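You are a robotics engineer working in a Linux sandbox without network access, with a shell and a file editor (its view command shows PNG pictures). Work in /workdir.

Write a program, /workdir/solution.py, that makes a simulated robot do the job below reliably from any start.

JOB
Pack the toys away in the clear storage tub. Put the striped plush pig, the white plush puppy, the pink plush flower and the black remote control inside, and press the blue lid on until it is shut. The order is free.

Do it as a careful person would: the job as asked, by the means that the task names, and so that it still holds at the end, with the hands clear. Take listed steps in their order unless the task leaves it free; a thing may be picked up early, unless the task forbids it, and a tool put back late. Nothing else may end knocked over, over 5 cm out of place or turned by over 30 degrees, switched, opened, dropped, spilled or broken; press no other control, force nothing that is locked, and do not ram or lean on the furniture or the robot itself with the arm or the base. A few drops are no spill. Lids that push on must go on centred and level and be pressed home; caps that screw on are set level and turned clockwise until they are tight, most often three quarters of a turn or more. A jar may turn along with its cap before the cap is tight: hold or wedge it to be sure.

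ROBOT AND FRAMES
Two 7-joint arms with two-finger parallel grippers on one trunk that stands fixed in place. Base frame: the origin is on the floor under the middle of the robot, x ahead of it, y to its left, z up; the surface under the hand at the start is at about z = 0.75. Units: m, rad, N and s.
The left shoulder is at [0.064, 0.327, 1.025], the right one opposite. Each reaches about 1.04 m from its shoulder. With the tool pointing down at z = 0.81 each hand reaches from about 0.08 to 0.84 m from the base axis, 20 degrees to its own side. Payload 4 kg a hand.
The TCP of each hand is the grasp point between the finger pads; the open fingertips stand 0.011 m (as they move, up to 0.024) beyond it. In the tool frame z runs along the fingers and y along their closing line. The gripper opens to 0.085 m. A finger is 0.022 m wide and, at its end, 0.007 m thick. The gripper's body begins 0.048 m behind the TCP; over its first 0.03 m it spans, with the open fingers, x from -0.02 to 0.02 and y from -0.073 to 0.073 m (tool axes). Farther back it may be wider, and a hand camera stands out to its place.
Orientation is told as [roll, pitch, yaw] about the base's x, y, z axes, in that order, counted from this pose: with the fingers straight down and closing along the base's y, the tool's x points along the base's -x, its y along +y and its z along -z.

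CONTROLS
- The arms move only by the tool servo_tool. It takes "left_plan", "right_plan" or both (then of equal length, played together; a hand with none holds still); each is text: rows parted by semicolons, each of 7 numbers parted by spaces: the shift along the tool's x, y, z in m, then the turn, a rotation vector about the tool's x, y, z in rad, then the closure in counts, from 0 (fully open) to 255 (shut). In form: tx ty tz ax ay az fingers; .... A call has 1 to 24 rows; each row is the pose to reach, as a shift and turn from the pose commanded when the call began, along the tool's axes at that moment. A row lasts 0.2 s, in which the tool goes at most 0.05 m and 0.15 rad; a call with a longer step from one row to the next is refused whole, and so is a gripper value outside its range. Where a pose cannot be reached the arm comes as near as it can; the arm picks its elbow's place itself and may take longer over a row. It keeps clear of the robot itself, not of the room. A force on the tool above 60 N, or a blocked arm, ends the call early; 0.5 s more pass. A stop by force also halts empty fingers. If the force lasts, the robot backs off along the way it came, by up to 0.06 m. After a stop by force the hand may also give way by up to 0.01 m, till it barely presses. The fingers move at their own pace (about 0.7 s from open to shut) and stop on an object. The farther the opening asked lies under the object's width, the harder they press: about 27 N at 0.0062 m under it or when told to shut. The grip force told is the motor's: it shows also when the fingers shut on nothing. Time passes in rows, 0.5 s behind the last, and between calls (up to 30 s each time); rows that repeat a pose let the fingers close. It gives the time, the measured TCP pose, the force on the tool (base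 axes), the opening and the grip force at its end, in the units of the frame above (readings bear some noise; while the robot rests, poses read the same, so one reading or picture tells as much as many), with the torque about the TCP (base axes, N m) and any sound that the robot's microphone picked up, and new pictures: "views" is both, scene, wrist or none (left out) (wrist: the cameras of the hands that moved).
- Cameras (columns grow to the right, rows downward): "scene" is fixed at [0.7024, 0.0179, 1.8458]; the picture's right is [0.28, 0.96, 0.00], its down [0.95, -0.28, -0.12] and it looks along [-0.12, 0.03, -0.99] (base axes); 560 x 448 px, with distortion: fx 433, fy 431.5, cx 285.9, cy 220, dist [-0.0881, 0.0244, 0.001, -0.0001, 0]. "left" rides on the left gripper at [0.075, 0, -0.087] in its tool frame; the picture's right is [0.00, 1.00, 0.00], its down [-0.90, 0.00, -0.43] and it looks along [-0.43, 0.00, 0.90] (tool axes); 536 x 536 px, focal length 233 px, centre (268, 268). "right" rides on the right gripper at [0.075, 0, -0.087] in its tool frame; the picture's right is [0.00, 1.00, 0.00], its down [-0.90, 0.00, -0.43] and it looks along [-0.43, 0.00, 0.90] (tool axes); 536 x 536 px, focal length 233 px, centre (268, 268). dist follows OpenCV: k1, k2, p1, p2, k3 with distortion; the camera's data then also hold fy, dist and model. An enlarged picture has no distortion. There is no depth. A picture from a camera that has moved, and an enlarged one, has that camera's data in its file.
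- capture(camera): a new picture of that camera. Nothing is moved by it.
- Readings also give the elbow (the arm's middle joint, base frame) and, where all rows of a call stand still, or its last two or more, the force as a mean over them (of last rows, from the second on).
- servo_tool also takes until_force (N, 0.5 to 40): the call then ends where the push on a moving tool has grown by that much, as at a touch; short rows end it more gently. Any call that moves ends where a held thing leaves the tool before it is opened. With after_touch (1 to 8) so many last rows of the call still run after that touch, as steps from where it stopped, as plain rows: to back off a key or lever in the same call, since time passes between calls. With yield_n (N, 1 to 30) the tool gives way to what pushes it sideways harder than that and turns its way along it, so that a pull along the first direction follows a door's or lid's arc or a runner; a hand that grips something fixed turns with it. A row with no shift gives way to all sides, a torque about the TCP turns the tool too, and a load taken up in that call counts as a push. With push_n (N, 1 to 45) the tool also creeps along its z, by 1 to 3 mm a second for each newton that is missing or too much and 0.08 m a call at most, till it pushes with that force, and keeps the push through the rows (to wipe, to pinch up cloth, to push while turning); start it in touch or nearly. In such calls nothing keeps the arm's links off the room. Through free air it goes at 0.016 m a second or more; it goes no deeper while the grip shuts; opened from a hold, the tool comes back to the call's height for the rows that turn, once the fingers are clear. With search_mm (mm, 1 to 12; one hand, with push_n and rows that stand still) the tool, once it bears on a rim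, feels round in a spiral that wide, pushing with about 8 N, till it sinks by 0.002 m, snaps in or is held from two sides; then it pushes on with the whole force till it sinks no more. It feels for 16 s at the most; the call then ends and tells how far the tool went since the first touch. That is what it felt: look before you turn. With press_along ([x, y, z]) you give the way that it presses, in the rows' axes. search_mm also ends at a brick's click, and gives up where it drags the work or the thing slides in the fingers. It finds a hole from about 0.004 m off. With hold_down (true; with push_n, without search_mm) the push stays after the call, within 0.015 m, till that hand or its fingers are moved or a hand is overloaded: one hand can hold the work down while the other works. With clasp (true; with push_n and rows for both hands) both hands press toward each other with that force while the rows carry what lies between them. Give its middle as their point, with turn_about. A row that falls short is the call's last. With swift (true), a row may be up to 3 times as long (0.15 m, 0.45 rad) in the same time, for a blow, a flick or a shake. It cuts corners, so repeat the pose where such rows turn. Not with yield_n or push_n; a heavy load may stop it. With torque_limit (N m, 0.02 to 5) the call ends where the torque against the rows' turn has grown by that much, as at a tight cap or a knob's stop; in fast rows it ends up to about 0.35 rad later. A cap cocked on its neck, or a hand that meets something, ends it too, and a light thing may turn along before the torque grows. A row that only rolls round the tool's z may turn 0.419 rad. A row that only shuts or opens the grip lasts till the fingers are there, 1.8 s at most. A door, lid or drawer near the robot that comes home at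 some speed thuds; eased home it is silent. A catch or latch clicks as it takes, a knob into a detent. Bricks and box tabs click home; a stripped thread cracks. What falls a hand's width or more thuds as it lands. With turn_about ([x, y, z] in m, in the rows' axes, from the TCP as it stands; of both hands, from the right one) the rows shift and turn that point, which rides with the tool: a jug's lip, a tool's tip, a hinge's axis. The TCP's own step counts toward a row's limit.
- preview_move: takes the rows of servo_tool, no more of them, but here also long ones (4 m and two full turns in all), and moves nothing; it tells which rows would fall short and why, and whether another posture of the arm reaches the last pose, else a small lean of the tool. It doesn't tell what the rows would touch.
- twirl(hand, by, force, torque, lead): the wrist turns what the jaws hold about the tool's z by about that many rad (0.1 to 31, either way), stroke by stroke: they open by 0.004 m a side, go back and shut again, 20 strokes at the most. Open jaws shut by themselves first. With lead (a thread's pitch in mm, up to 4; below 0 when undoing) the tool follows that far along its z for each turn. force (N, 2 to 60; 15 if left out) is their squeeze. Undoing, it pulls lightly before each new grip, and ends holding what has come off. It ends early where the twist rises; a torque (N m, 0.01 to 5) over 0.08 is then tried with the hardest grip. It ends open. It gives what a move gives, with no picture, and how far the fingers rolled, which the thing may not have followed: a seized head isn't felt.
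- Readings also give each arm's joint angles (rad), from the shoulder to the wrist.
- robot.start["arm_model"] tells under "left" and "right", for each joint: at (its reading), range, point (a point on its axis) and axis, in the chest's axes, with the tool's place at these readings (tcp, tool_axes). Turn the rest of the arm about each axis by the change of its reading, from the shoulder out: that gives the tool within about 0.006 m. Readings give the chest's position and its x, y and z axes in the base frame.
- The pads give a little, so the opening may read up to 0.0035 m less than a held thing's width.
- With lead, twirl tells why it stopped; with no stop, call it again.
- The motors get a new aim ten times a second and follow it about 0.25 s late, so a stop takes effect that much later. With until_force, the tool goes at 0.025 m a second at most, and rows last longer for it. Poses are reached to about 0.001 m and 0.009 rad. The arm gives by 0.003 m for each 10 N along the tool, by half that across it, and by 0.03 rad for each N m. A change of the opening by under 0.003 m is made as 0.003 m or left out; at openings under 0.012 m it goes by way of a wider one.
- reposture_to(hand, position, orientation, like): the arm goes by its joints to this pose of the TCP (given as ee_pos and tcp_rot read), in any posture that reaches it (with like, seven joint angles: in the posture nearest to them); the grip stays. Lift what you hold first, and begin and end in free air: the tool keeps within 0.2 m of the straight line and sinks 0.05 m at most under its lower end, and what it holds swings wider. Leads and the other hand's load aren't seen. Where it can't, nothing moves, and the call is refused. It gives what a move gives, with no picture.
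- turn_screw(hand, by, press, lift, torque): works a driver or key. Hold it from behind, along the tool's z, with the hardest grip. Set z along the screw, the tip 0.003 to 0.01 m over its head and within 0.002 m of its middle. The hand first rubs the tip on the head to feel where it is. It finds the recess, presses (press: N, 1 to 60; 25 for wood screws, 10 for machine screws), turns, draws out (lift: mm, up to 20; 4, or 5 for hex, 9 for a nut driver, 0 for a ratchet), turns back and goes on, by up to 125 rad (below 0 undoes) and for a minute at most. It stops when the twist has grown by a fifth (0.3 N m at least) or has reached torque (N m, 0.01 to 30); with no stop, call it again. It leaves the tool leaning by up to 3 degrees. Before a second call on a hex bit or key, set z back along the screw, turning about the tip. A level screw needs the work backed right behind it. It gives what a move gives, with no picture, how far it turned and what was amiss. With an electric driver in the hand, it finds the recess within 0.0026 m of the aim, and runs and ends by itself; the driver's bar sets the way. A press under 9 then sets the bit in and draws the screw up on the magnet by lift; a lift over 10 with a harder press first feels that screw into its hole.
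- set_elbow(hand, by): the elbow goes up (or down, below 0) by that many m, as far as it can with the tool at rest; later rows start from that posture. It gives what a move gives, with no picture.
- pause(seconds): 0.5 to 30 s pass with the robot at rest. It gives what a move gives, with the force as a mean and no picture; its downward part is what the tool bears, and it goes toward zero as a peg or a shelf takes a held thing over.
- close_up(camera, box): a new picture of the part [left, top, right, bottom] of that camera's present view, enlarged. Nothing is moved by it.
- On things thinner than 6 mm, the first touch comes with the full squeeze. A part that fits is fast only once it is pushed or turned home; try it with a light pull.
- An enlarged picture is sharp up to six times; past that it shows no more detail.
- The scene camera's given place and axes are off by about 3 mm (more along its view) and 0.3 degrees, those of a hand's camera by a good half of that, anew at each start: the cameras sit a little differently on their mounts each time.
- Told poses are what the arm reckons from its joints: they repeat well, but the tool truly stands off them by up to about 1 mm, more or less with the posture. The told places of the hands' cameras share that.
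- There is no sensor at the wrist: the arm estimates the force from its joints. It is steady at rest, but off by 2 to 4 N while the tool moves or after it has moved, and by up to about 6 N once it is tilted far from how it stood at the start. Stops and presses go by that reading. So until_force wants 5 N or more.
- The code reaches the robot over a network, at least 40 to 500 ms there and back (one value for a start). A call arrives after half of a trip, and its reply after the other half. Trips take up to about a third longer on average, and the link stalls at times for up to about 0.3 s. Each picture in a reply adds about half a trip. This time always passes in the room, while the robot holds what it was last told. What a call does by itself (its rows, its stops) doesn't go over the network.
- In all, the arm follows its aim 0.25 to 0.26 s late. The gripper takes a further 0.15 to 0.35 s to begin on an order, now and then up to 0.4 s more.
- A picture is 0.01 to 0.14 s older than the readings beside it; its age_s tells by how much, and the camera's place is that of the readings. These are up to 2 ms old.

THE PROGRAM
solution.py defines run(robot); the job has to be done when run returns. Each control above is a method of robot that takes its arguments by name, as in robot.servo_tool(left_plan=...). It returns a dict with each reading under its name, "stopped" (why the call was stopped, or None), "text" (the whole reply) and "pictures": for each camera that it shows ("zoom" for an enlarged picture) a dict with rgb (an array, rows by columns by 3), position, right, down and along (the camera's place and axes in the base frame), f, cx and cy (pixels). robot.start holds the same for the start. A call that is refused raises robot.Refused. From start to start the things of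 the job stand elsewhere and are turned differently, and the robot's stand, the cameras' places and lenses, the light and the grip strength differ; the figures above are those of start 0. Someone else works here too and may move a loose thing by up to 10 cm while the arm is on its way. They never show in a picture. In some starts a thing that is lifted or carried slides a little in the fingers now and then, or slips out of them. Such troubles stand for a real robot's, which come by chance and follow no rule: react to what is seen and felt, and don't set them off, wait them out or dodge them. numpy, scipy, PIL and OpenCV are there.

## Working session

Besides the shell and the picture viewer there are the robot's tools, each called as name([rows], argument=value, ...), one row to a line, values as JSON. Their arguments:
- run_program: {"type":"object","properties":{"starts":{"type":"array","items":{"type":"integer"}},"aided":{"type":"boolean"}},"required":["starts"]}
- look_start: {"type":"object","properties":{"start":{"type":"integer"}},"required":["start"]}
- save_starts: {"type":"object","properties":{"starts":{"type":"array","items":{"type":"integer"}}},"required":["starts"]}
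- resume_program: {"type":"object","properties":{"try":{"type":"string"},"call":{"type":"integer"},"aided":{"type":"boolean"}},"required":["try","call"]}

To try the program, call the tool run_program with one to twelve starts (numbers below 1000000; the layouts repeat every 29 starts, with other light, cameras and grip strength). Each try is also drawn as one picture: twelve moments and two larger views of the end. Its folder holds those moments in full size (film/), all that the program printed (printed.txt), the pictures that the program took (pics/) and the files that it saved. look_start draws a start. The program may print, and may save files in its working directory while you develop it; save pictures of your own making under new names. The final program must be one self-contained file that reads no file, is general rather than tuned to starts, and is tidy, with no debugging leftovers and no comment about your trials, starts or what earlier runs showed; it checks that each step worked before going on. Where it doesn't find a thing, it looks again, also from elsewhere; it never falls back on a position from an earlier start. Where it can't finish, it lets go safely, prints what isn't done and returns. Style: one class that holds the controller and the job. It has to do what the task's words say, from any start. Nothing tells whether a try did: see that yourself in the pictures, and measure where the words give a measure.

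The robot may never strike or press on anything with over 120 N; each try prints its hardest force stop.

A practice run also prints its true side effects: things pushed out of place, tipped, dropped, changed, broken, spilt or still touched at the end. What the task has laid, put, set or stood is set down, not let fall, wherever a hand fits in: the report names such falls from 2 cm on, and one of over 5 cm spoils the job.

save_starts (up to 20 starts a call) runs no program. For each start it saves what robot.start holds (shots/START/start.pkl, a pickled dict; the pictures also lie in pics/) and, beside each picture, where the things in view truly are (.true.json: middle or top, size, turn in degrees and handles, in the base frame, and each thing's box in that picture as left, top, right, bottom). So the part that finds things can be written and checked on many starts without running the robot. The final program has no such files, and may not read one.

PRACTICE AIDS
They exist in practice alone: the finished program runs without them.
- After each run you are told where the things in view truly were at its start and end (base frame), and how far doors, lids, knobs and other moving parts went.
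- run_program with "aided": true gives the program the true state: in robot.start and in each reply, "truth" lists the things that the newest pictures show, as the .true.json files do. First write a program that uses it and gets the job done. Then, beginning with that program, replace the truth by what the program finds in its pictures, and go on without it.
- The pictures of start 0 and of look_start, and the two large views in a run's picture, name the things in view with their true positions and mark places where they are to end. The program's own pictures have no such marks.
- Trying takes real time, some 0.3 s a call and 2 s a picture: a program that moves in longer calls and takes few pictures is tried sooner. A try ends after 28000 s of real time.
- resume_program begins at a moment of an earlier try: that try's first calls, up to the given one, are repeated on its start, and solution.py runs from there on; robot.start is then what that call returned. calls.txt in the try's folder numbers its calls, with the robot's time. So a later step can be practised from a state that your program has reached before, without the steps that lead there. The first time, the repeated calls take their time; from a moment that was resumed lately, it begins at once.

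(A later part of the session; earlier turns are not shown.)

```bash
cd /workdir; sed -n 330,700p dev/main.py
```

```text
            around = np.linspace(0, 2 * np.pi, 96, endpoint=False)
            for colour, x, y, length, width, power, turn in patches:
                line = self.radius(1, power, around) * (length * np.cos(around) + 1j * width * np.sin(around))
                line = (line * np.exp(1j * turn) + x + 1j * y) * np.exp(1j * yaw) / cell
                corners = np.int32(np.round(16 * (np.column_stack([line.imag, line.real]) + middle)))
                cv2.fillPoly(drawing, [corners], (*colour, 255), cv2.LINE_AA, 4)
            view = np.log(np.float32(drawing[..., :3]) + 12)
            edges = self.slopes(view, mix, cell)
            edges *= (edges ** 2).sum(2, keepdims=True)
            cells = np.indices(view.shape[:2]) - middle
            left = (cells[1] * np.cos(yaw) > cells[0] * np.sin(yaw))[..., None]
            halves = [half[::-1, ::-1] / norm(half, axis=2).sum() for half in (edges * left, edges * ~left)]
            inside = cv2.erode(drawing[..., 3], np.ones((3, 3))) > 200
            away = cv2.distanceTransform(np.uint8(drawing[..., 3] < 128), cv2.DIST_L2, 3) * cell
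            hues = cv2.GaussianBlur(view, (0, 0), 0.002 / cell)[inside] @ CHROMA.T
            self.templates[name, yaw, cell] = halves, cells[:, inside], hues, cells[:, abs(away - 0.011) < 0.005]
        return self.templates[name, yaw, cell]

    def candidates(self, picture, name, area=WORK_AREA, cell=0.003):
        """(score, place) of what looks like the thing by shape and hue, best first."""
        z, symmetry, mix, _ = LOOKS[name]
        view, sight = self.plan_view(picture, z, *area, cell)
        yaws = np.radians(np.arange(0, 360 / symmetry, 10 if symmetry == 1 else 6))
        middle = len(self.template(name, 0, cell)[0][0]) // 2
        padded = [fft.next_fast_len(size + middle, True) for size in sight.shape]
        spectrum = fft.rfft2(self.slopes(view, mix, cell) * sight[..., None], padded, axes=(0, 1))
        fits = np.array([[fft.irfft2((spectrum * fft.rfft2(half, padded, axes=(0, 1))).sum(2), padded)
                          for half in self.template(name, yaw, cell)[0]] for yaw in yaws])
        fits = np.sqrt(np.maximum(fits, 0).prod(1))[:, middle:middle + len(sight), middle:middle + len(sight.T)]
        shape = fits.max(0)
        peaks = np.argwhere((shape == cv2.dilate(shape, np.ones((9, 9)))) & (shape > 0.15))
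        hue = cv2.GaussianBlur(view, (0, 0), 0.002 / cell) @ CHROMA.T
        wooden = (hue[..., 1] < -0.12) & (hue.sum(2) < -0.08) & (hue[..., 0] > -0.1) | (view.min(2) > 5.2)
        loose = {'tub': 3, 'lid': 2.5, 'plant': 2}.get(name, 1)
        last = np.array(sight.shape)[:, None] - 1
        found = []
        for peak in peaks[np.argsort(-shape[tuple(peaks.T)])[:60]]:
            yaw = yaws[fits[:, peak[0], peak[1]].argmax()]
            _, inside, hues, around = self.template(name, yaw, cell)
            red, blue = (hue[tuple(np.clip(inside + peak[:, None], 0, last))] - hues).T / loose
            alike = np.exp(-0.5 * (((blue - red) / 0.3) ** 2 + ((blue + red) / 0.14) ** 2))
            front = self.toward(yaw)[:2] @ inside > 0
            likeness = np.sqrt(alike[front].mean() * alike[~front].mean())
            on_wood = min(1, 0.3 + wooden[tuple(np.clip(around + peak[:, None], 0, last))].mean())
            found.append((shape[tuple(peak)] * likeness * on_wood, np.r_[area[0] + peak * cell, yaw]))
        return sorted(found, key=lambda item: -item[0])

    def trace(self, picture, name, place, z):
        """Fits the outline of the rim or the lid at height z; gives (score, place)."""
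        cell, low = 0.001, place[:2] - 0.17
        view, sight = self.plan_view(picture, z, low, low + 0.34, cell)
        around = np.linspace(0, 2 * np.pi, 120, endpoint=False)
        line = self.radius(*OUTLINES[name], around) * np.exp(1j * around)
        outward = 1j * (np.roll(line, 1) - np.roll(line, -1))
        outward /= abs(outward)

        def sample(image, guess, offset):
            points = ((line + offset * outward) * np.exp(1j * guess[2]) + complex(*guess[:2] - low)) / cell
            return ndimage.map_coordinates(image, [points.real, points.imag], order=1, mode='nearest')

        for sigma in (0.003, 0.0012):
            mixed = cv2.GaussianBlur(view @ np.float32(LOOKS[name][2]), (0, 0), sigma / cell)
            seen = sample(np.float32(sight), place, 0) > 0.5

            def misfit(guess):
                contrast = sample(mixed, guess, -sigma) - sample(mixed, guess, sigma)
                return -np.tanh(contrast[seen] / 0.4).sum() / max(seen.sum(), 60)

            simplex = np.vstack([place, place + np.diag([sigma, sigma, 10 * sigma])])
            best = optimize.minimize(misfit, place, method='Nelder-Mead',
                                     options={'initial_simplex': simplex, 'xatol': 5e-5, 'fatol': 1e-4})
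            place = best.x
        return -best.fun, place

    def in_tub(self, place, margin=0.0):
        x, y, yaw = self.places['tub']
        local = complex(place[0] - x, place[1] - y) * np.exp(-1j * yaw)
        return abs(local) < self.radius(*OUTLINES['tub'], np.angle(local)) + margin

    def spot(self, picture, name, near=None):
        """Likely places of a thing in a picture, best first; toys in the tub don't count."""
        if near is None:
            found = self.candidates(picture, name)
        else:
            reach = 0.3 if name in OUTLINES else 0.22
            found = self.candidates(picture, name, (near[:2] - reach, near[:2] + reach), 0.002)
        if name in OUTLINES:
            found = [self.trace(picture, name, place, LOOKS[name][0]) for _, place in found[:3]]
            found.sort(key=lambda item: -item[0])
        elif 'tub' in self.places:
            found = [item for item in found if not self.in_tub(item[1], -0.03)]
        return [place for score, place in found if score > SURE[name] * (0.5 if near is None else 1)]

    def survey(self):
        """Looks over the table with both arms out of the way."""
        for hand in ('right', 'left'):
            self.park(hand)
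        self.scene = self.picture('scene')
        for name in ('tub', 'plant', 'lid', *GRASPS):
            found = self.spot(self.scene, name)
            if found and name not in self.packed:
                self.places[name] = found[0]

    def guesses(self, name):
        """Places to try for a thing: where it was last, then from the scene camera, then from above."""
        if name in self.places:
            yield self.places[name]
        self.survey()
        yield from self.spot(self.scene, name)[:3]
        for hand, x, y in (('left', 0.45, 0.3), ('right', 0.45, -0.25), ('left', 0.55, 0.0)):
            self.rise(hand)
            self.swing(hand, np.array([x, y, 1.12]), self.downward(self.bearing(hand, (x, y)), 0.45))
            found = self.spot(self.picture(hand), name)[:2]
            self.park(hand)
            yield from found

    def approach(self, hand, name, planner):
        """Hovers over a thing until the hand's camera sees it where the planned pose expects it."""
        for place in self.guesses(name):
            for _ in range(4):
                plan = planner(name, place)
                if plan is None:
                    break
                tcp, axes = plan
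                self.rise(hand)
                self.swing(hand, tcp + 0.17 * UP - 0.14 * self.point(axes[:, 2], 0), axes)
                picture = self.picture(hand)
                found = self.spot(picture, name, place)
                if not found:
                    break
                for other in {'tub', 'plant'} - {name}:
                    self.refresh(picture, other)
                expected, place = place, found[0]
                self.places[name] = place
                plan = planner(name, place)
                if plan and norm(place[:2] - expected[:2]) < 0.025 and np.trace(plan[1] @ axes.T) > 2.7:
                    return plan
        raise RuntimeError(f'the {name} was not found within reach')

    def refresh(self, picture, name):
        """Updates the place of a thing if the picture shows it well."""
        if name in self.places and norm(self.places[name][:2] - picture['position'][:2]) < 0.25:
            found = self.spot(picture, name, self.places[name])
            if found:
                self.places[name] = found[0]

    # Toys

    def plan_grasp(self, name, place):
        """The most natural pose that takes a toy with the hand clear of its neighbours."""
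        along, lead, count, opening, usual = GRASPS[name]
        options = []
        for k, skew, lean, roll in product(range(count), (0, -0.2, 0.2), np.arange(-0.25, 0.9, 0.1),
                                           (0, -0.15, 0.15, -0.3, 0.3, -0.5, 0.5)):
            heading = place[2] + 2 * np.pi * k / count + skew
            axes = self.downward(heading, lean, roll)
            tcp = (self.point(place, TABLE + 0.003 + self.tip_drop(axes, opening))
                   + along * self.toward(place[2]) + lead * self.toward(heading))
            if self.within_reach('left', tcp, axes):
                twist = abs(self.wrap(heading - self.bearing('left', tcp)))
                options.append((abs(lean - usual) + 2.5 * abs(roll) + 2 * abs(skew) + 0.3 * twist, tcp, axes))
        best, least = None, np.inf
        for cost, tcp, axes in sorted(options, key=lambda option: option[0]):
            if cost > least:
                break
            gap = min(self.clearance(tcp - back * axes[:, 2], axes, opening, {name}) for back in (0, 0.04))
            cost += 80 * max(0, 0.008 - gap)
            if cost < least and self.posture('left', tcp, axes) is not None:
                best, least = (tcp, axes), cost
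        return best

    def pick(self, name):
        """Takes a toy and lifts it; gives the height and lean it was taken at, or None."""
        opening = GRASPS[name][3]
        self.grip('left', 0.085)
        tcp, axes = self.approach('left', name, self.plan_grasp)
        self.opening['left'] = opening
        self.move('left', tcp - 0.045 * axes[:, 2], axes)
        self.move('left', tcp, axes, step=0.005, until_force=12)
        # The fingertips swing down as they close, so the hand goes up by as much.
        rows, now = [], opening
        for closer in (0.072, 0.055, 0.0):
            if closer < opening:
                lift = UP * (self.tip_drop(axes, closer or 0.025) - self.tip_drop(axes, opening))
                rows += [(lift, np.zeros(3), now), (lift, np.zeros(3), closer)]
                now = closer
        self.servo('left', rows)
        height = self.pose('left')[0][2]
        if self.width('left') < EMPTY_GRIP:
            self.shift('left', 0.004 * UP)
            self.grip('left', opening)
            return None
        self.rise('left', 0.99)
        return height, axes

    def tub_heading(self):
        """The direction of the tub's sides that leads away from the left shoulder."""
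        bearing = self.bearing('left', self.places['tub'])
        return bearing + self.wrap(self.places['tub'][2] - bearing, np.pi / 2)

    def find_tub(self):
        """Brings the left hand to just short of the tub and measures the rim from there."""
        for place in self.guesses('tub'):
            for _ in range(3):
                bearing = self.bearing('left', place)
                self.swing('left', self.point(place, 1.0) - 0.16 * self.toward(bearing), self.downward(bearing, 0.45))
                found = self.spot(self.picture('left'), 'tub', place)
                if not found:
                    break
                expected, place = place, found[0]
                self.places['tub'] = place
                if norm(place[:2] - expected[:2]) < 0.03:
                    return
        raise RuntimeError('the tub was not found')

    def stow(self, name, height, taken):
        """Lays the held toy into its place in the tub; tells whether it got there."""
        along, across, bed, roll, opening = SLOTS[name]
        forward = np.sign(taken[:, 0] @ self.toward(self.places[name][2]))
        self.find_tub()
        if self.width('left') < EMPTY_GRIP:
            return False
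        heading = self.tub_heading()
        along *= {'pig': self.stick_side, 'puppy': forward}.get(name, 1)
        tcp = (self.point(self.places['tub'], height + bed)
               + along * self.toward(heading) + across * self.toward(heading + np.pi / 2))
        lean = np.clip(np.arcsin(taken[2, 0]), 0, 0.4) + (0.1 if name == 'puppy' else 0)
        while lean < 0.7 and not self.within_reach('left', tcp, self.downward(heading, lean, roll)):
            lean += 0.05
        axes = self.downward(heading, lean, roll)
        self.move('left', self.point(tcp - 0.03 * axes[:, 2], 0.96), axes)
        self.move('left', self.point(tcp, 0.9), axes)
        if self.width('left') < EMPTY_GRIP:
            return False
        self.move('left', tcp, axes, step=0.005, until_force=8)
        if self.width('left') < EMPTY_GRIP:
            return False
        self.grip('left', opening)
        self.shift('left', -0.05 * axes[:, 2], step=0.015)
        self.rise('left')
        if name == 'remote':
            self.stick_side = forward
        return True

    def pack(self, name):
        for _ in range(5):
            held = self.pick(name)
            if held and self.width('left') > EMPTY_GRIP and self.stow(name, *held):
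                self.packed[name] = self.places.pop(name)
                return
            self.rise('left')
        raise RuntimeError(f'the {name} could not be held')

    # Lid

    def find_edges(self):
        """The x of the table's near edge and the y of its right edge."""
        self.swing('right', np.array([0.4, -0.3, 1.1]), self.downward(0, 0.35))
        cell, low = 0.002, np.array([0.1, -0.65])
        view, sight = self.plan_view(self.picture('right'), TABLE, low, (0.75, -0.1), cell)
        wood = cv2.GaussianBlur(view[..., 0] - view[..., 2], (0, 0), 1)
        edges = [np.median(np.gradient(wood, axis=axis) * sight, axis=1 - axis).argmax() for axis in (0, 1)]
        self.edges = low + cell * np.array(edges)

    def lid_pose(self, heading, short=0.0, z=LID_SEATED - LID_THICKNESS / 2):
        """The level hand whose shut fingertips just touch the edge of the lid, `short` of its seat."""
        tub = self.places['tub']
        back = self.radius(*OUTLINES['lid'], heading - tub[2]) + self.tip_length(0) + short
        return self.point(tub, z) - back * self.toward(heading), self.level(heading)

    def plan_lid(self, yaw=None):
        """(cost, heading to take the lid with, heading to lay it with) for a lid turned by `yaw`.

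        Without a yaw the lid is taken to lie just as wanted.  Costs from 2 on mean a risky plan.
        """
        tub = self.places['tub']
        bearing = self.bearing('right', tub)
        options = []
        for heading in bearing + np.radians(np.arange(-35, 60, 2.5)):
            tcp, axes = self.lid_pose(heading)
            if self.within_reach('right', tcp, axes) and self.within_reach('right', tcp - 0.08 * axes[:, 2], axes):
                gap = min(self.clearance(tcp - back * axes[:, 2], axes, 0.03, {'tub'}) for back in (0, 0.04))
                skew = self.wrap(heading - tub[2], np.pi / 2)
                aside = 0 if yaw is None else self.wrap(yaw + skew - LID_HEADING, np.pi / 2)
                cost = abs(skew) + 0.7 * abs(heading - bearing - 0.3) + 0.5 * abs(aside)
                cost += 100 * max(0, 0.02 - gap) + 30 * max(0, abs(aside) - 0.35)
                options.append((cost, LID_HEADING + aside, heading))
        if not options:
            raise RuntimeError('the tub is out of reach')
        return min(options)

    def lid_goal(self, place):
        """Where the lid must be slid to from its place, or None if it can be taken as it lies."""
        cost, take, lay = self.plan_lid(place[2])
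        ideal = self.plan_lid()
        far = norm(place[:2] - self.edges - [0.13, 0.07]) > 0.15
        turned = far or cost > ideal[0] + 1
        if turned:
            _, take, lay = ideal
        skew = self.wrap(lay - self.places['tub'][2], np.pi / 2)
        x = self.edges[0] + 0.13
        y = self.edges[1] + (self.radius(*OUTLINES['lid'], skew) - LID_OVERHANG) * np.sin(take)
        if not turned and abs(place[0] - x) < 0.03:
            if -0.012 < place[1] - y < 0.008:
                return None
            x = place[0]
        return np.array([x, y, place[2] + self.wrap(take - skew - place[2], np.pi / 2)])

    def plan_drag(self, name, place):
        """The pose that sets both fingertips on the lid, side by side across the way it must go."""
        bearing, goal = self.bearing('right', place), self.lid_goal(place)
        headings = [bearing]
        if goal is not None:
            way = np.arctan2(goal[1] - place[1], goal[0] - place[0]) - (goal[2] - place[2]) / 2
            headings.insert(0, bearing + self.wrap(way - bearing, np.pi))
        for heading, lean in product(headings, np.arange(0.1, 0.9, 0.1)):
            axes = self.downward(heading, lean)
            tcp = self.point(place, TABLE + LID_THICKNESS + self.tip_drop(axes, 0.085))
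            tcp -= 0.06 * self.point(axes[:, 2], 0)
            if self.within_reach('right', tcp + 0.01 * self.toward(bearing), axes):
                return tcp, axes
        return None

    def drag_lid(self):
        """Slides the lid until it stands out over the table's right edge."""
        self.grip('right', 0.085)
        for _ in range(6):
            tcp, axes = self.approach('right', 'lid', self.plan_drag)
            place = self.places['lid']
            goal = self.lid_goal(place)
            if goal is None:
                return
            self.move('right', tcp + 0.015 * UP, axes)
            self.shift('right', -0.025 * UP, step=0.003, until_force=8)
            turn = (goal[2] - place[2]) * UP
            lever = tcp - self.point(place, tcp[2])
            way = self.point(goal - place, 0) + Rotation.from_rotvec(turn).apply(lever) - lever
            press = {'push_n': 20, 'press_along': list(-axes[2])}
            self.servo('right', [(np.zeros(3), np.zeros(3), 0.085)] * 4, **press)
            self.shift('right', way, turn, step=0.018, **press)
            self.shift('right', 0.04 * UP)
            self.places['lid'] = goal
        raise RuntimeError('the lid could not be slid to the edge')

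    def take_lid(self):
        """Takes the lid by its faces at the table's edge; gives the heading to lay it with, or None."""
        place = self.places['lid']
        _, take, lay = self.plan_lid(place[2])
        ahead, axes = self.toward(take), self.level(take)
        back = self.radius(*OUTLINES['lid'], take - place[2]) + self.tip_length(LID_THICKNESS) - LID_BITE
        tcp = self.point(place, TABLE + LID_THICKNESS / 2) - back * ahead
        self.opening['right'] = 0.04
        self.swing('right', tcp - 0.06 * ahead + 0.22 * UP, axes, LEVEL_POSTURE)
        self.move('right', tcp - 0.06 * ahead, axes)
        self.move('right', tcp, axes, step=0.005, until_force=10)
        self.grip('right', 0)
        if self.width('right') > EMPTY_GRIP:
            self.shift('right', 0.03 * UP, step=0.015)
        return lay if self.width('right') > EMPTY_GRIP else None

    def lay_lid(self, heading):
        """Carries the lid to the tub, lays it on the rim a little short, and slides it home."""
        tcp, axes = self.lid_pose(heading, LID_SHORT - LID_BITE)
        self.move('right', self.pose('right')[0] + [0.03, 0.1, 0.12])
        self.move('right', np.array([0.55, -0.25, 0.92]), self.level((heading + LID_HEADING) / 2))
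        self.move('right', self.point(tcp, 0.92) - 0.15 * axes[:, 2], axes)
        if self.width('right') < EMPTY_GRIP:
            return False
        centre = self.point(self.places['tub'], RIM)
        score, rim = self.trace(self.enlarged(centre), 'tub', self.places['tub'], RIM)
        self.move('right', tcp + 0.05 * UP, axes)
```

```bash
cd /workdir; cat dev/wrap.py; cat dev/r1.py; cat dev/common.py; cat dev/t7.py; cat dev/t2.py; cat dev/mont.py
```

```text
# ---------------- development wrapper ----------------
import time as _time, pickle as _pickle, json as _json
np.set_printoptions(precision=4, suppress=True, linewidth=170)
_N = {'plush puppy': 'puppy', 'plush flower': 'flower', 'striped plush pig': 'pig', 'remote control': 'remote',
      'storage tub': 'tub', 'tub lid': 'lid', 'artificial plant': 'plant'}
class Spy:
    def __init__(s, r):
        s.r = r; s.start = r.start; s.Refused = r.Refused; s.n = 0; s.T = {}; s.t = 0; s.log = []; s.note(r.start)
    def note(s, out):
        for t in out.get('truth') or []:
            if t['name'] in _N and 'centre' in t:
                n = _N[t['name']]; o = s.T.get(n)
                if o and norm(np.subtract(o['centre'], t['centre'])) > 0.004:
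                    print(f'    ~ {n} {o["centre"]} -> {t["centre"]} yaw {t.get("yaw")} tilt {t.get("tilt")} top {t.get("top_z")}')
                if not o or norm(np.subtract(o['centre'], t['centre'])) > 0.004: s.T[n] = t
                s.T['_' + n] = t
            if t['name'] in ('drive stick', 'light button') and abs(t['now']) > (3 if 'stick' in t['name'] else 0.0005): print('    !', t['name'], t['now'])
    def __getattr__(s, name):
        def f(**k):
            s.n += 1
            try: out = getattr(s.r, name)(**k)
            except s.Refused as e:
                print(f'[{s.n}] {name} REFUSED {str(e)[:200]}'); raise
            if name in ('servo_tool', 'reposture_to'):
                h = k.get('hand') or ('left' if 'left_plan' in k else 'right')
                ex = [l[:140] for l in out['text'].split('\n') if l and not l.startswith(('left_', 'right_', 'chest', 'time', 'left joints', 'right joints', 'truth'))]
                print(f'[{s.n}] {out["time"]:.0f}s {name[:5]} {h[0]} {out[h+"_ee_pos"]} w {out[h+"_gripper_width"]} F {out[h+"_contact_force"]}', np.round(out[h + '_joint angles'], 1).tolist() if name[0] == 'r' else '', ex or '')
            else: print(f'[{s.n}] {name} {k}')
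            s.note(out)
            if name in ('capture', 'close_up'):
                s.log.append(dict(n=s.n, truth=out.get('truth'), w={h: out.get(h + '_gripper_width') for h in ('left', 'right')}))
            return out
        return f
class Dev(Packer):
    def err(s, name, p):
        t = s.robot.T.get('_' + name)
        if not t: return ''
        e = 'err mm %s' % np.round(1e3 * (p[:2] - t['centre'][:2]), 1)
        if 'yaw' in t: e += ' %.1f deg' % np.degrees(s.wrap(p[2] - np.radians(t['yaw']), 2 * np.pi / LOOKS[name][1]))
        return e + (' z %s tilt %s' % (t['centre'][2], t.get('tilt')) if name == 'lid' else '')
    def candidates(s, pic, name, *a):
        f = super().candidates(pic, name, *a)
        print('    cand', name, ' '.join('%.2f%s' % (sc, np.round(p, 3)) for sc, p in f[:2]), s.err(name, f[0][1]) if f else '')
        return f
    def lid_goal(s, place):
        g = super().lid_goal(place); t = (place.round(3).tolist(), None if g is None else g.round(3).tolist())
        if t != getattr(s, '_g', 0): print('    goal', t, np.round(s.plan_lid(place[2]), 2), np.round(s.plan_lid(), 2))
        s._g = t; return g
    def trace(s, pic, name, place, z, *a, **k):
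        f = super().trace(pic, name, place, z, *a, **k)
        if f[0] > 0.3 or 'gripper' not in pic and len(pic['rgb']) != 448: print('    trace', name, '%.2f' % f[0], f[1], s.err(name, f[1]))
        return f
for _m in [m for m in vars(Packer) if m in ('pick', 'stow', 'find_tub', 'find_edges', 'drag_lid', 'take_lid', 'lay_lid', 'press_lid', 'survey', 'square_lid', 'slide_lid', 'check_toys', 'plan_grasp')]:
    def _w(m):
        def f(s, *a, **k):
            if m != 'plan_grasp': print('==', m, [x for x in a if np.isscalar(x)])
            r = getattr(Packer, m)(s, *a, **k)
            if m == 'plan_grasp' and r: print('    plan', r[0], 'head %.2f lean %.2f roll %.2f' % (np.arctan2(r[1][1, 0], r[1][0, 0]), np.arcsin(r[1][2, 0]), np.arcsin(r[1][2, 1])), 'gap %.3f' % s.clearance(*r, GRASPS[a[0]][3], {a[0]}))
            if m in ('take_lid', 'press_lid', 'square_lid'): print('   ->', r)
            if m == 'find_edges': print('   ->', s.edges)
            return r
        return f
    setattr(Dev, _m, _w(_m))
def run(robot):
    spy = Spy(robot)
    try: Dev(spy).run()
    finally: _json.dump(spy.log, open('truthlog.json', 'w'))

def resumed(robot, start, **places):
    st = _pickle.load(open('/workdir/shots/%d/start.pkl' % start, 'rb'))
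    spy = Spy(robot); spy.start = st; d = Dev(spy); d.state = spy.pause(seconds=0.5); d.scene = d.picture('scene')
    d.packed = {n: None for n in GRASPS}; d.places = {k: np.array(v, float) for k, v in places.items()}
    return d
def pulltest(d, heading, far=True):
    spy = d.robot; spy.capture(camera='scene'); t = spy.T['_lid']; c = np.array(t['centre']); ax = d.level(heading); a = ax[:, 2]
    g = c - (d.radius(*OUTLINES['lid'], heading - np.radians(t['yaw'])) + 0.0238 - 0.0045) * a
    if far: d.swing('right', g - 0.05 * a + 0.1 * UP, ax, d.posture('right', g, ax, (0.8, 1.2, -0.5, 1.0, 0.6, -1.2, 1.9)))
    d.opening['right'] = 0.028; d.move('right', g - 0.025 * a, ax); d.move('right', g, ax, step=0.006); d.grip('right', 0)
    d.shift('right', 0.015 * UP, step=0.005); out = spy.capture(camera='right'); w = d.width('right')
    T = {t['name']: t for t in out['truth'] if 'centre' in t}; l, b = T.get('tub lid', {}), T.get('storage tub', {})
    print('PULL', 'w', w, 'lid', l.get('centre'), l.get('tilt'), 'tub', b.get('centre'), b.get('tilt'), 'LATCHED' if b.get('tilt', 0) > 1 else 'NOT LATCHED')
    d.shift('right', -0.015 * UP, step=0.005); d.grip('right', 0.028); d.shift('right', -0.025 * a)
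    return b.get('tilt', 0) > 1
def run(robot):
    d=resumed(robot,0,tub=[0.8178,0.3068,0.0062],plant=[0.676,0.083,2.443]); d.opening['left']=0
    print(robot.start['text'][-900:])
    ax=d.pose('left')[1]
    d.shift('left',0.04*UP)
    pulltest(d,0.3)
    for f in (38,45):
        print('FORCE hard',f)
        d.shift('left',-0.047*UP,step=0.002,until_force=6)
        d.servo('left', [(np.zeros(3), np.zeros(3), 0)] * 8, push_n=f, press_along=list(-ax[2]))
        d.shift('left',0.045*UP); d.shift('left',0.01*UP)
    pulltest(d,0.3,False)
import pickle, json, numpy as np, cv2
def load(s):
    return pickle.load(open(f'/workdir/shots/{s}/start.pkl','rb'))
def truth(s):
    out={}
    for c in ('right','left','scene'):
        for t in json.load(open(f'/workdir/shots/{s}/pics/000_{c}.true.json'))['things']:
            if t['name']=='storage tub' and 'top' in t: continue
            out[t['name']]=t
    return out
def montage(ims,cols,path,labels=None):
    h=max(i.shape[0] for i in ims); w=max(i.shape[1] for i in ims)
    rows=(len(ims)+cols-1)//cols
    M=np.zeros((rows*h,cols*w,3),np.uint8)
    for k,i in enumerate(ims):
        if i.ndim==2: i=np.dstack([i]*3)
        i=np.ascontiguousarray(i).copy()
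        if labels: cv2.putText(i,str(labels[k]),(4,18),0,0.6,(255,255,0),2)
        M[k//cols*h:k//cols*h+i.shape[0],k%cols*w:k%cols*w+i.shape[1]]=i
    cv2.imwrite(path,M[...,::-1])
def loadpic(path):
    p=json.load(open(path[:-4]+'.json'))
    for k in ('position','right','down','along','dist'):
        if k in p: p[k]=np.array(p[k],float)
    p['rgb']=np.ascontiguousarray(cv2.imread(path)[...,::-1]); return p
def ortho(pic,z,x0,x1,y0,y1,res):
    from base import project
    X,Y=np.meshgrid(np.arange(x0,x1,res),np.arange(y0,y1,res),indexing='ij')
    uv=project(pic,np.dstack([X,Y,np.full_like(X,z)])).astype(np.float32)
    return cv2.remap(pic['rgb'],uv[...,0],uv[...,1],cv2.INTER_CUBIC)
def grid(im,x0,y0,res,step=0.1):
    im=im.copy()
    for x in np.arange(-1,2,step):
        r=int(round((x-x0)/res)); cv2.line(im,(0,r),(im.shape[1],r),(0,255,255),1); cv2.putText(im,'%.2f'%x,(2,r-2),0,0.4,(255,255,0))
    for y in np.arange(-2,2,step):
        c=int(round((y-y0)/res)); cv2.line(im,(c,0),(c,im.shape[0]),(0,255,255),1); cv2.putText(im,'%.2f'%y,(c+2,32),0,0.4,(255,255,0))
    return im
from common import *
import main, time, types
from main import *
np.set_printoptions(precision=3,suppress=True,linewidth=160)
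for s in range(20):
    st=load(s); P=Packer(types.SimpleNamespace(start=st)); pic=st['pictures']['scene']; out=[]
    t0=time.time()
    for n in ('tub','plant','lid',*GRASPS):
        f=P.spot(pic,n)
        if f: P.places[n]=f[0]
    c=P.candidates(pic,'plant'); T=truth(s)
    t1=time.time()
    for n in GRASPS:
        r=P.plan_grasp(n,P.places[n]) if n in P.places else None
        out.append('%s h%.1f l%.2f r%.2f g%.3f'%(n,np.arctan2(r[1][1,0],r[1][0,0]),np.arcsin(r[1][2,0]),np.arcsin(r[1][2,1]),P.clearance(*r,GRASPS[n][3],{n})) if r else n+' none')
        P.places.pop(n,0)
    h=P.plan_heading()
    print(s,'%.1f %.1f'%(t1-t0,time.time()-t1),'plant %.2f %.2f'%(c[0][0],c[1][0]),c[0][1]-np.r_[T['artificial plant']['centre'][:2],0],'|'.join(out),'A %.0f az %.0f skew %.0f gap %.3f'%(np.degrees(h),np.degrees(P.bearing('right',P.places['tub'])),np.degrees(P.wrap(h-P.places['tub'][2],np.pi/2)),P.clearance(*P.lid_pose(h),0.03,{'tub'})))
from common import *
import os,sys,time,types
from main import *
S=sorted(int(s) for s in os.listdir('/workdir/shots'))
N={'puppy':'plush puppy','flower':'plush flower','pig':'striped plush pig','remote':'remote control','tub':'storage tub'}
def true(s,n):
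    T=truth(s%29); f=np.array(T['plush flower']['centre'][:2])
    if n=='lid': return f+[0.108,-0.261]
    if n=='plant': return f+[-0.009,0.133]
    return np.array(T[N[n]]['centre'][:2])
if __name__=='__main__':
  K=Packer(types.SimpleNamespace(start=load(0)))
  for n in sys.argv[1:]:
    out=[];t0=time.time()
    for s in S:
        p=load(s)['pictures']['scene']; P=K.candidates(p,n); c=true(s,n)
        if n in OUTLINES: P=sorted([K.trace(p,n,q,LOOKS[n][0]) for _,q in P[:3]],key=lambda i:-i[0])
        P=np.array([[a,*b] for a,b in P]).reshape(-1,4)
        d=np.hypot(*(P[:,1:3]-c).T); t=P[d<0.025]; f=P[d>0.07]
        t=t[0] if len(t) else np.r_[0,c,0]; f=f[0] if len(f) else np.zeros(4)
        out.append([s,t[0],f[0],*(t[1:3]-c),np.degrees(t[3]),*f[1:3]])
    o=np.array(out); np.set_printoptions(suppress=True,linewidth=150,precision=2)
    print(n,'time %.2f'%((time.time()-t0)/len(S)),'true pct',np.percentile(o[:,1],[0,5,10,25,50,100]),'false',np.percentile(o[:,2],[50,90,100]),'err mm',1e3*np.median(o[:,3:5],0),1e3*o[:,3:5].std(0))
    print(o[np.argsort(o[:,1]-o[:,2])[:3]])
import sys; sys.path.insert(0,'/workdir/dev')
from common import *
out=sys.argv[1]; cols=int(sys.argv[2]); size=int(sys.argv[3]); fs=sys.argv[4:]
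ims=[]
for f in fs:
    i=cv2.imread(f)[...,::-1]; k=size/max(i.shape[:2]); ims.append(cv2.resize(i,None,fx=k,fy=k,interpolation=cv2.INTER_AREA if k<1 else cv2.INTER_CUBIC))
montage(ims,cols,out,[f.split('/')[-1][:-4] for f in fs])
```

```bash
cd /workdir; sed -n 700,790p dev/main.py; ls runs | tail -12; ls runs/026_start0 runs/026_start0/film; cat runs/026_start0/printed.txt | sed -n 1,400p | cut -c1-200 | tail -130
```

```text
        self.move('right', tcp + 0.05 * UP, axes)
        for lift in (0.015, 0.002):
            self.move('right', tcp + lift * UP, axes, step=0.015)
            if self.width('right') < EMPTY_GRIP:
                return False
            want = rim - LID_SHORT * axes[:, 2]
            score, lid = self.trace(self.enlarged(centre), 'lid', want, LID_SEATED - 0.002 + lift)
            turn = self.wrap(want[2] - lid[2], np.pi / 2)
            spin = Rotation.from_rotvec(turn * UP)
            arm = self.point(lid - rim + self.places['tub'], tcp[2]) - tcp
            tcp = tcp + self.point(want - lid, 0) + arm - spin.apply(arm)
            axes = spin.as_matrix() @ axes
        self.move('right', tcp + 0.002 * UP, axes, step=0.005)
        self.move('right', tcp, axes, step=0.005)
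        self.grip('right', 0.03)
        self.shift('right', -(LID_BITE + 0.015) * axes[:, 2], step=0.01)
        self.grip('right', 0)
        score, lid = self.trace(self.enlarged(centre), 'lid', want, LID_SEATED)
        self.shift('right', (0.015 + LID_SHORT + 0.001) * axes[:, 2], step=0.004, until_force=10)
        self.shift('right', -0.03 * axes[:, 2], step=0.015)
        self.rise('right')
        score, lid = self.trace(self.enlarged(centre), 'lid', rim, LID_SEATED - 0.002)
        return True

    def press_lid(self):
        """Presses the lid down in its middle; tells whether it sits at the height of its seat."""
        tub = self.places['tub']
        axes = self.downward(self.bearing('left', tub), 0.3)
        tcp = self.point(tub, LID_SEATED + self.tip_drop(axes, 0)) - self.tip_length(0) * self.point(axes[:, 2], 0)
        self.swing('left', tcp + 0.1 * UP - 0.03 * self.point(axes[:, 2], 0), axes)
        self.grip('left', 0)
        self.move('left', tcp + 0.025 * UP, axes)
        self.shift('left', -0.04 * UP, step=0.002, until_force=6)
        self.servo('left', [(np.zeros(3), np.zeros(3), 0)] * 12, push_n=32, press_along=list(-axes[2]))
        self.shift('left', 0.02 * UP)
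        self.shift('left', -0.035 * UP, step=0.002, until_force=6)
        height = self.pose('left')[0][2] - tcp[2]
        self.shift('left', 0.04 * UP)
        return abs(height) < 0.003

    def close_tub(self):
        self.find_tub()
        self.park('left')
        self.find_edges()
        for _ in range(4):
            self.drag_lid()
            heading = self.take_lid()
            if heading is not None and self.lay_lid(heading):
                break
            self.grip('right', 0.04)
            self.shift('right', -0.05 * self.pose('right')[1][:, 2])
        else:
            raise RuntimeError('the lid could not be held')
        self.park('right')
        self.shut = self.press_lid()

    # The job

    def let_go(self):
        """Sets down whatever a hand still holds and takes both hands away."""
        for hand in PARKED:
            if self.opening[hand] == 0 and self.width(hand) > EMPTY_GRIP:
                self.shift(hand, (TABLE - self.pose(hand)[0][2]) * UP, step=0.005, until_force=8)
                self.grip(hand, 0.06)
                self.shift(hand, -0.05 * self.pose(hand)[1][:, 2])
            self.rise(hand)

    def run(self):
        try:
            self.survey()
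            for name in GRASPS:
                self.pack(name)
            self.close_tub()
        except (RuntimeError, self.robot.Refused) as trouble:
            print('Stopped:', trouble)
        self.let_go()
        undone = [f'the {name} is not in the tub' for name in GRASPS if name not in self.packed]
        undone += [] if self.shut else ['the lid is not shut']
        print('Not done: ' + ', '.join(undone) if undone else 'The toys are in the tub and the lid is shut.')


def run(robot):
    Packer(robot).run()
018_start0
019_start0
020_start2
021_start2
022_start2
026_start0
027_start0
028_start0
029_start0
030_start0
031_start0
032_start0
runs/026_start0:
calls.txt
film
film.png
pics
printed.txt
solution.py
truthlog.json

runs/026_start0/film:
00_0s.png
01_18s.png
02_32s.png
03_48s.png
04_63s.png
05_86s.png
06_105s.png
07_128s.png
08_143s.png
09_163s.png
10_193s.png
11_207s.png
    ~ pig [0.511, -0.067, 0.984] -> [0.665, 0.312, 0.995] yaw None tilt None top 1.028
[39] capture {'camera': 'left'}
    cand tub 0.57[0.816 0.307 0.   ] 0.23[0.838 0.309 0.   ] 0.22[0.74  0.501 0.   ] err mm [-3.9 -3. ] 0.0 deg
    trace tub 0.70 [0.8168 0.3071 0.0179] err mm [-3.2 -2.9] 1.0 deg
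    trace tub 0.25 [0.8342 0.308  0.0664] err mm [14.2 -2. ] 3.8 deg
    trace tub 0.34 [0.7426 0.5001 0.0161] err mm [-77.4 190.1] 0.9 deg
[40] 107s servo l [0.783, 0.2736, 0.9599] w 0.0152 F [-0.5, -0.1, -0.3]  
    ~ pig [0.665, 0.312, 0.995] -> [0.789, 0.272, 0.955] yaw None tilt None top 0.986
[41] 108s servo l [0.7886, 0.2664, 0.9003] w 0.0152 F [0.4, 0.3, -0.5]  
    ~ pig [0.789, 0.272, 0.955] -> [0.795, 0.265, 0.895] yaw None tilt None top 0.926
[42] 112s servo l [0.7894, 0.2675, 0.8107] w 0.0152 F [-0.7, 0.5, 0.4]  
    ~ pig [0.795, 0.265, 0.895] -> [0.796, 0.266, 0.806] yaw None tilt None top 0.836
[43] 114s servo l [0.7894, 0.2675, 0.811] w 0.0616 F [-0.9, 0.5, 0.4]  
    ~ pig [0.796, 0.266, 0.806] -> [0.792, 0.268, 0.802] yaw None tilt None top 0.83
[44] 115s servo l [0.7773, 0.2788, 0.8577] w 0.0616 F [-0.2, 0.3, -0.1]  
    ~ pig [0.792, 0.268, 0.802] -> [0.792, 0.273, 0.802] yaw None tilt None top 0.829
[45] 117s servo l [0.7551, 0.2983, 0.97] w 0.0616 F [0.7, 0.8, -0.9]  
== pick ['puppy']
    plan [0.815  0.085  0.7671] head 0.00 lean 0.35 roll 0.00 gap 0.007
[46] 119s repos l [0.7673, 0.0847, 0.9369] w 0.0616 F [0.5, -0.4, -0.8] [0.4, 0.9, 0.1, 0.8, 0.1, 1.1, -0.4] 
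[47] capture {'camera': 'left'}
    cand puppy 0.49[0.837 0.079 0.   ] 0.15[0.821 0.103 1.047] 0.14[0.785 0.097 5.236] err mm [-3. -2.]
    cand plant 0.37[0.676 0.083 2.443] 0.18[0.694 0.093 1.92 ] 0.13[0.656 0.101 5.411] err mm [-7. -1.] -91.0 deg
    cand tub 0.23[0.835 0.171 1.047] 0.15[0.799 0.175 0.   ] err mm [  14.8 -138.9] -30.0 deg
    trace tub 0.26 [0.8347 0.1702 1.0241] err mm [  14.7 -139.8] -31.3 deg
    trace tub 0.21 [ 0.7987  0.172  -0.0287] err mm [ -21.3 -138. ] -1.6 deg
    plan [0.809  0.079  0.7671] head 0.00 lean 0.35 roll 0.00 gap -0.071
[48] 121s servo l [0.7949, 0.0787, 0.8133] w 0.0852 F [-0.7, 1.3, 2.4]  
[49] 124s servo l [0.807, 0.08, 0.7638] w 0.0852 F [-1.2, 0.1, 1.6]  
[50] 128s servo l [0.8072, 0.0794, 0.7757] w 0.0144 F [-0.5, 0.9, 2.1]  
    ~ puppy [0.84, 0.081, 0.768] -> [0.847, 0.078, 0.769] yaw None tilt None top 0.796
[51] 130s servo l [0.7528, 0.0793, 0.9894] w 0.014 F [0.5, -0.7, -0.7]  
    ~ puppy [0.847, 0.078, 0.769] -> [0.792, 0.076, 0.978] yaw None tilt None top 1.005
== stow ['puppy', np.float64(0.7757)]
== find_tub []
[52] 133s repos l [0.6778, 0.2027, 0.9999] w 0.014 F [0.1, 0.2, -0.6] [0.2, 0.5, -0.0, 1.4, 0.0, 0.8, -0.0] 
    ~ puppy [0.792, 0.076, 0.978] -> [0.717, 0.191, 0.992] yaw None tilt None top 1.019
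[53] capture {'camera': 'left'}
    cand tub 0.52[0.817 0.306 0.   ] 0.20[0.797 0.128 1.466] 0.18[0.819 0.23  1.466] err mm [-3.3 -3.8] 0.0 deg
    trace tub 0.66 [0.818  0.3058 0.0007] err mm [-2.  -4.2] 0.0 deg
    trace tub 0.22 [0.7925 0.1312 1.6494] err mm [ -27.5 -178.8] 4.5 deg
    trace tub 0.17 [0.8156 0.2311 1.5745] err mm [ -4.4 -78.9] 0.2 deg
[54] 135s repos l [0.6579, 0.3093, 1.0] w 0.014 F [0.4, -0.8, -0.8] [0.0, 0.4, -0.0, 1.6, 0.0, 0.7, -0.0] 
    ~ puppy [0.717, 0.191, 0.992] -> [0.699, 0.305, 0.991] yaw None tilt None top 1.018
[55] capture {'camera': 'left'}
    cand tub 0.40[0.816 0.308 0.   ] 0.30[0.806 0.29  0.628] 0.21[0.796 0.252 0.942] err mm [-4.  -2.2] 0.0 deg
    trace tub 0.55 [0.8177 0.3062 0.0365] err mm [-2.3 -3.8] 2.1 deg
    trace tub 0.36 [0.8044 0.2835 0.5675] err mm [-15.6 -26.5] 32.5 deg
    trace tub 0.23 [0.7966 0.2486 0.9402] err mm [-23.4 -61.4] -36.1 deg
[56] 137s servo l [0.7841, 0.3256, 0.9608] w 0.014 F [-0.1, 1.1, -0.4]  
    ~ puppy [0.699, 0.305, 0.991] -> [0.825, 0.325, 0.953] yaw None tilt None top 0.98
[57] 139s servo l [0.797, 0.3273, 0.8998] w 0.014 F [-0.4, 0.6, -0.3]  
    ~ puppy [0.825, 0.325, 0.953] -> [0.838, 0.326, 0.891] yaw None tilt None top 0.919
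[58] 143s servo l [0.7969, 0.3254, 0.8164] w 0.014 F [-0.6, 0.0, -0.2]  
    ~ puppy [0.838, 0.326, 0.891] -> [0.838, 0.324, 0.807] yaw None tilt None top 0.834
[59] 144s servo l [0.7968, 0.3255, 0.8164] w 0.0612 F [-0.3, 0.3, 0.0]  
    ~ pig [0.792, 0.273, 0.802] -> [0.791, 0.258, 0.802] yaw None tilt None top 0.829
    ~ puppy [0.838, 0.324, 0.807] -> [0.84, 0.321, 0.802] yaw None tilt None top 0.827
[60] 146s servo l [0.7749, 0.3243, 0.8611] w 0.0612 F [0.4, 1.2, -0.8]  
[61] 148s servo l [0.7412, 0.3225, 0.9708] w 0.0608 F [-0.7, -0.4, 0.1]  
    ~ puppy [0.84, 0.321, 0.802] -> [0.84, 0.318, 0.799] yaw None tilt None top 0.823
== find_tub []
[62] 149s repos l [0.6569, 0.3107, 0.9999] w 0.0612 F [-0.1, 0.6, -1.0] [0.0, 0.4, 0.0, 1.6, 0.0, 0.7, -0.0] 
[63] capture {'camera': 'left'}
    cand tub 0.69[0.818 0.308 0.   ] 0.25[0.814 0.262 1.466] 0.24[0.794 0.252 0.942] err mm [-2.3 -1.8] 0.0 deg
    trace tub 0.88 [0.8178 0.3068 0.0062] err mm [-2.2 -3.2] 0.4 deg
    trace tub 0.21 [0.8163 0.2645 1.5474] err mm [ -3.7 -45.5] -1.3 deg
    trace tub 0.15 [0.7944 0.2508 0.9629] err mm [-25.6 -59.2] -34.8 deg
[64] 153s repos l [0.1997, 0.6998, 1.0997] w 0.0612 F [-0.3, 0.8, -0.9] [-1.2, 0.2, 0.1, 1.5, -0.0, 1.5, 0.0] 
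== find_edges []
[65] 157s repos r [0.3998, -0.2995, 1.1001] w 0.0852 F [0.8, -1.6, -0.3] [0.1, -0.2, -0.0, 1.9, 0.0, 1.1, -0.1] 
[66] capture {'camera': 'right'}
   -> [ 0.278 -0.45 ]
== plan_heading []
   -> 0.17997446804677097
== take_lid [np.float64(0.173785291670282)]
== drag_lid []
[67] 161s repos r [0.7506, -0.3072, 0.9499] w 0.0852 F [1.4, 1.1, -2.3] [0.0, 0.9, 0.0, 0.9, -0.0, 1.2, 0.0] 
[68] capture {'camera': 'right'}
    cand lid 0.63[ 0.8   -0.311  0.   ] 0.12[ 0.804 -0.257  1.466] 0.10[ 0.798 -0.347  1.466] err mm [ 0.4 -0.9] 0.0 deg z 0.755 tilt 0
    trace lid 0.71 [ 0.7999 -0.3107  0.0035] err mm [-0.1 -0.7] 0.2 deg z 0.755 tilt 0
    trace lid 0.70 [ 0.7999 -0.3103  1.5742] err mm [-0.1 -0.3] 0.2 deg z 0.755 tilt 0
    trace lid 0.17 [ 0.7987 -0.3406  1.5397] err mm [ -1.3 -30.6] -1.8 deg z 0.755 tilt 0
[69] 163s servo r [0.7693, -0.3123, 0.7952] w 0.0653 F [1.9, -0.9, -2.2]  
[70] 166s servo r [0.7703, -0.3123, 0.7795] w 0.0653 F [1.4, -0.2, 1.0]  ["stopped in row 9 (right hand): the force on the tool changed by as much as was asked; the commanded pose now lies on the row'
[71] 166s servo r [0.7712, -0.312, 0.7794] w 0.0657 F [1.1, 0.5, 6.5]  
[72] 171s servo r [0.4167, -0.3718, 0.7804] w 0.0636 F [8.2, 3.3, 15.6]  
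    ~ lid [0.8, -0.31, 0.755] -> [0.459, -0.367, 0.755] yaw -103.0 tilt 0 top None
[73] 172s servo r [0.4105, -0.3724, 0.8121] w 0.0608 F [2.8, 0.5, -1.0]  ['stopped in row 1 (right hand): the held thing left the tool; the commanded pose is now the measured one']
    ~ lid [0.459, -0.367, 0.755] -> [0.454, -0.368, 0.755] yaw -103.0 tilt 0 top None
[74] 174s servo r [0.3873, -0.3633, 0.9699] w 0.0647 F [1.4, -1.1, -1.9]  
[75] 176s repos r [0.381, -0.3775, 0.9497] w 0.0647 F [0.8, 1.0, 1.1] [-0.1, 0.0, 0.0, 2.2, -0.0, 0.7, 0.0] 
[76] capture {'camera': 'right'}
    cand lid 0.57[ 0.454 -0.367  1.361] 0.12[ 0.462 -0.309  1.466] 0.11[ 0.49  -0.373  1.361] err mm [0.  0.6] 1.0 deg z 0.755 tilt 0
    trace lid 0.68 [ 0.4537 -0.3672  1.3475] err mm [-0.3  0.8] 0.2 deg z 0.755 tilt 0
    trace lid 0.59 [ 0.4537 -0.3672  1.3468] err mm [-0.3  0.8] 0.2 deg z 0.755 tilt 0
    trace lid 0.14 [ 0.4951 -0.3745  1.4376] err mm [41.1 -6.5] 5.4 deg z 0.755 tilt 0
[77] 178s servo r [0.4228, -0.3648, 0.7956] w 0.0647 F [2.5, -1.0, 0.0]  
[78] 180s servo r [0.4232, -0.3648, 0.7801] w 0.0647 F [1.6, -1.8, 2.1]  ["stopped in row 8 (right hand): the force on the tool changed by as much as was asked; the commanded pose now lies on the row'
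[79] 181s servo r [0.4233, -0.3646, 0.7796] w 0.066 F [-0.2, -1.5, 11.9]  
[80] 183s servo r [0.4144, -0.3758, 0.7799] w 0.064 F [4.7, 1.4, 15.2]  
[81] 184s servo r [0.4096, -0.3762, 0.8128] w 0.0657 F [1.3, -0.3, -2.6]  
    ~ lid [0.454, -0.368, 0.755] -> [0.447, -0.368, 0.755] yaw -103.0 tilt 0 top None
[82] 186s servo r [0.386, -0.3697, 0.9698] w 0.0657 F [0.2, -1.0, -0.6]  
[83] 187s repos r [0.3802, -0.3778, 0.9496] w 0.0657 F [1.7, 0.1, 1.0] [0.1, 0.0, 0.3, 2.2, -0.0, 0.7, 0.0] 
[84] capture {'camera': 'right'}
    cand lid 0.57[ 0.448 -0.367  1.361] 0.13[ 0.456 -0.317  1.361] 0.10[ 0.494 -0.373  1.466] err mm [1.  0.6] 1.0 deg z 0.755 tilt 0
    trace lid 0.68 [ 0.4471 -0.3675  1.3448] err mm [0.1 0.5] 0.1 deg z 0.755 tilt 0
    trace lid 0.15 [ 0.4554 -0.328   1.3613] err mm [ 8.4 40. ] 1.0 deg z 0.755 tilt 0
    trace lid 0.13 [ 0.4944 -0.3745  1.4856] err mm [47.4 -6.5] 8.1 deg z 0.755 tilt 0
[85] 189s servo r [0.4184, -0.3643, 0.7965] w 0.0657 F [0.5, -1.2, 0.8]  
[86] 192s servo r [0.4177, -0.3648, 0.7819] w 0.0564 F [0.1, -1.3, 7.7]  ["stopped in row 9 (right hand): the force on the tool changed by as much as was asked; the commanded pose now lies on the row'
[87] 192s servo r [0.4177, -0.3645, 0.7808] w 0.062 F [-2.2, 0.1, 15.1]  
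[88] 193s servo r [0.4168, -0.3681, 0.78] w 0.0657 F [2.6, -0.4, 3.5]  ['stopped in row 2 (right hand): the held thing left the tool; the commanded pose is now the measured one']
[89] 194s servo r [0.4166, -0.3692, 0.8184] w 0.0657 F [1.3, -1.2, -1.0]  
[90] 196s servo r [0.3923, -0.3649, 0.9705] w 0.0657 F [2.2, -0.4, -2.0]  
[91] 198s repos r [0.3805, -0.3778, 0.9503] w 0.0657 F [1.7, 0.3, 1.7] [-0.2, 0.0, -0.0, 2.2, -0.0, 0.7, 0.0] 
[92] capture {'camera': 'right'}
    cand lid 0.56[ 0.448 -0.367  1.361] 0.13[ 0.458 -0.315  1.361] 0.11[ 0.444 -0.393  1.361] err mm [-1.  -0.4] -1.0 deg z 0.755 tilt 0
    trace lid 0.67 [ 0.4489 -0.367   1.377 ] err mm [-0.1 -0. ] -0.1 deg z 0.755 tilt 0
    trace lid 0.62 [ 0.4488 -0.3668  1.3808] err mm [-0.2  0.2] 0.1 deg z 0.755 tilt 0
    trace lid 0.22 [ 0.4443 -0.3873  1.3446] err mm [ -4.7 -20.3] -2.0 deg z 0.755 tilt 0
[93] 200s servo r [0.4184, -0.3647, 0.795] w 0.0657 F [1.2, -1.9, 1.1]  
[94] 202s servo r [0.4185, -0.3634, 0.7818] w 0.0568 F [2.1, 0.6, 4.6]  ["stopped in row 8 (right hand): the force on the tool changed by as much as was asked; the commanded pose now lies on the row's
[95] 203s servo r [0.4198, -0.3642, 0.7788] w 0.0692 F [1.3, -0.3, 9.7]  
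[96] 204s servo r [0.4172, -0.3677, 0.7799] w 0.0736 F [1.6, -0.9, -1.4]  ['stopped in row 2 (right hand): the held thing left the tool; the commanded pose is now the measured one']
[97] 205s servo r [0.4179, -0.3677, 0.8208] w 0.0657 F [0.9, -1.5, -0.5]  
Stopped: the lid could not be slid to the edge
[98] 207s servo r [0.3943, -0.364, 0.9697] w 0.0657 F [2.0, 0.6, 0.1]  
Not done: the lid is not shut
```

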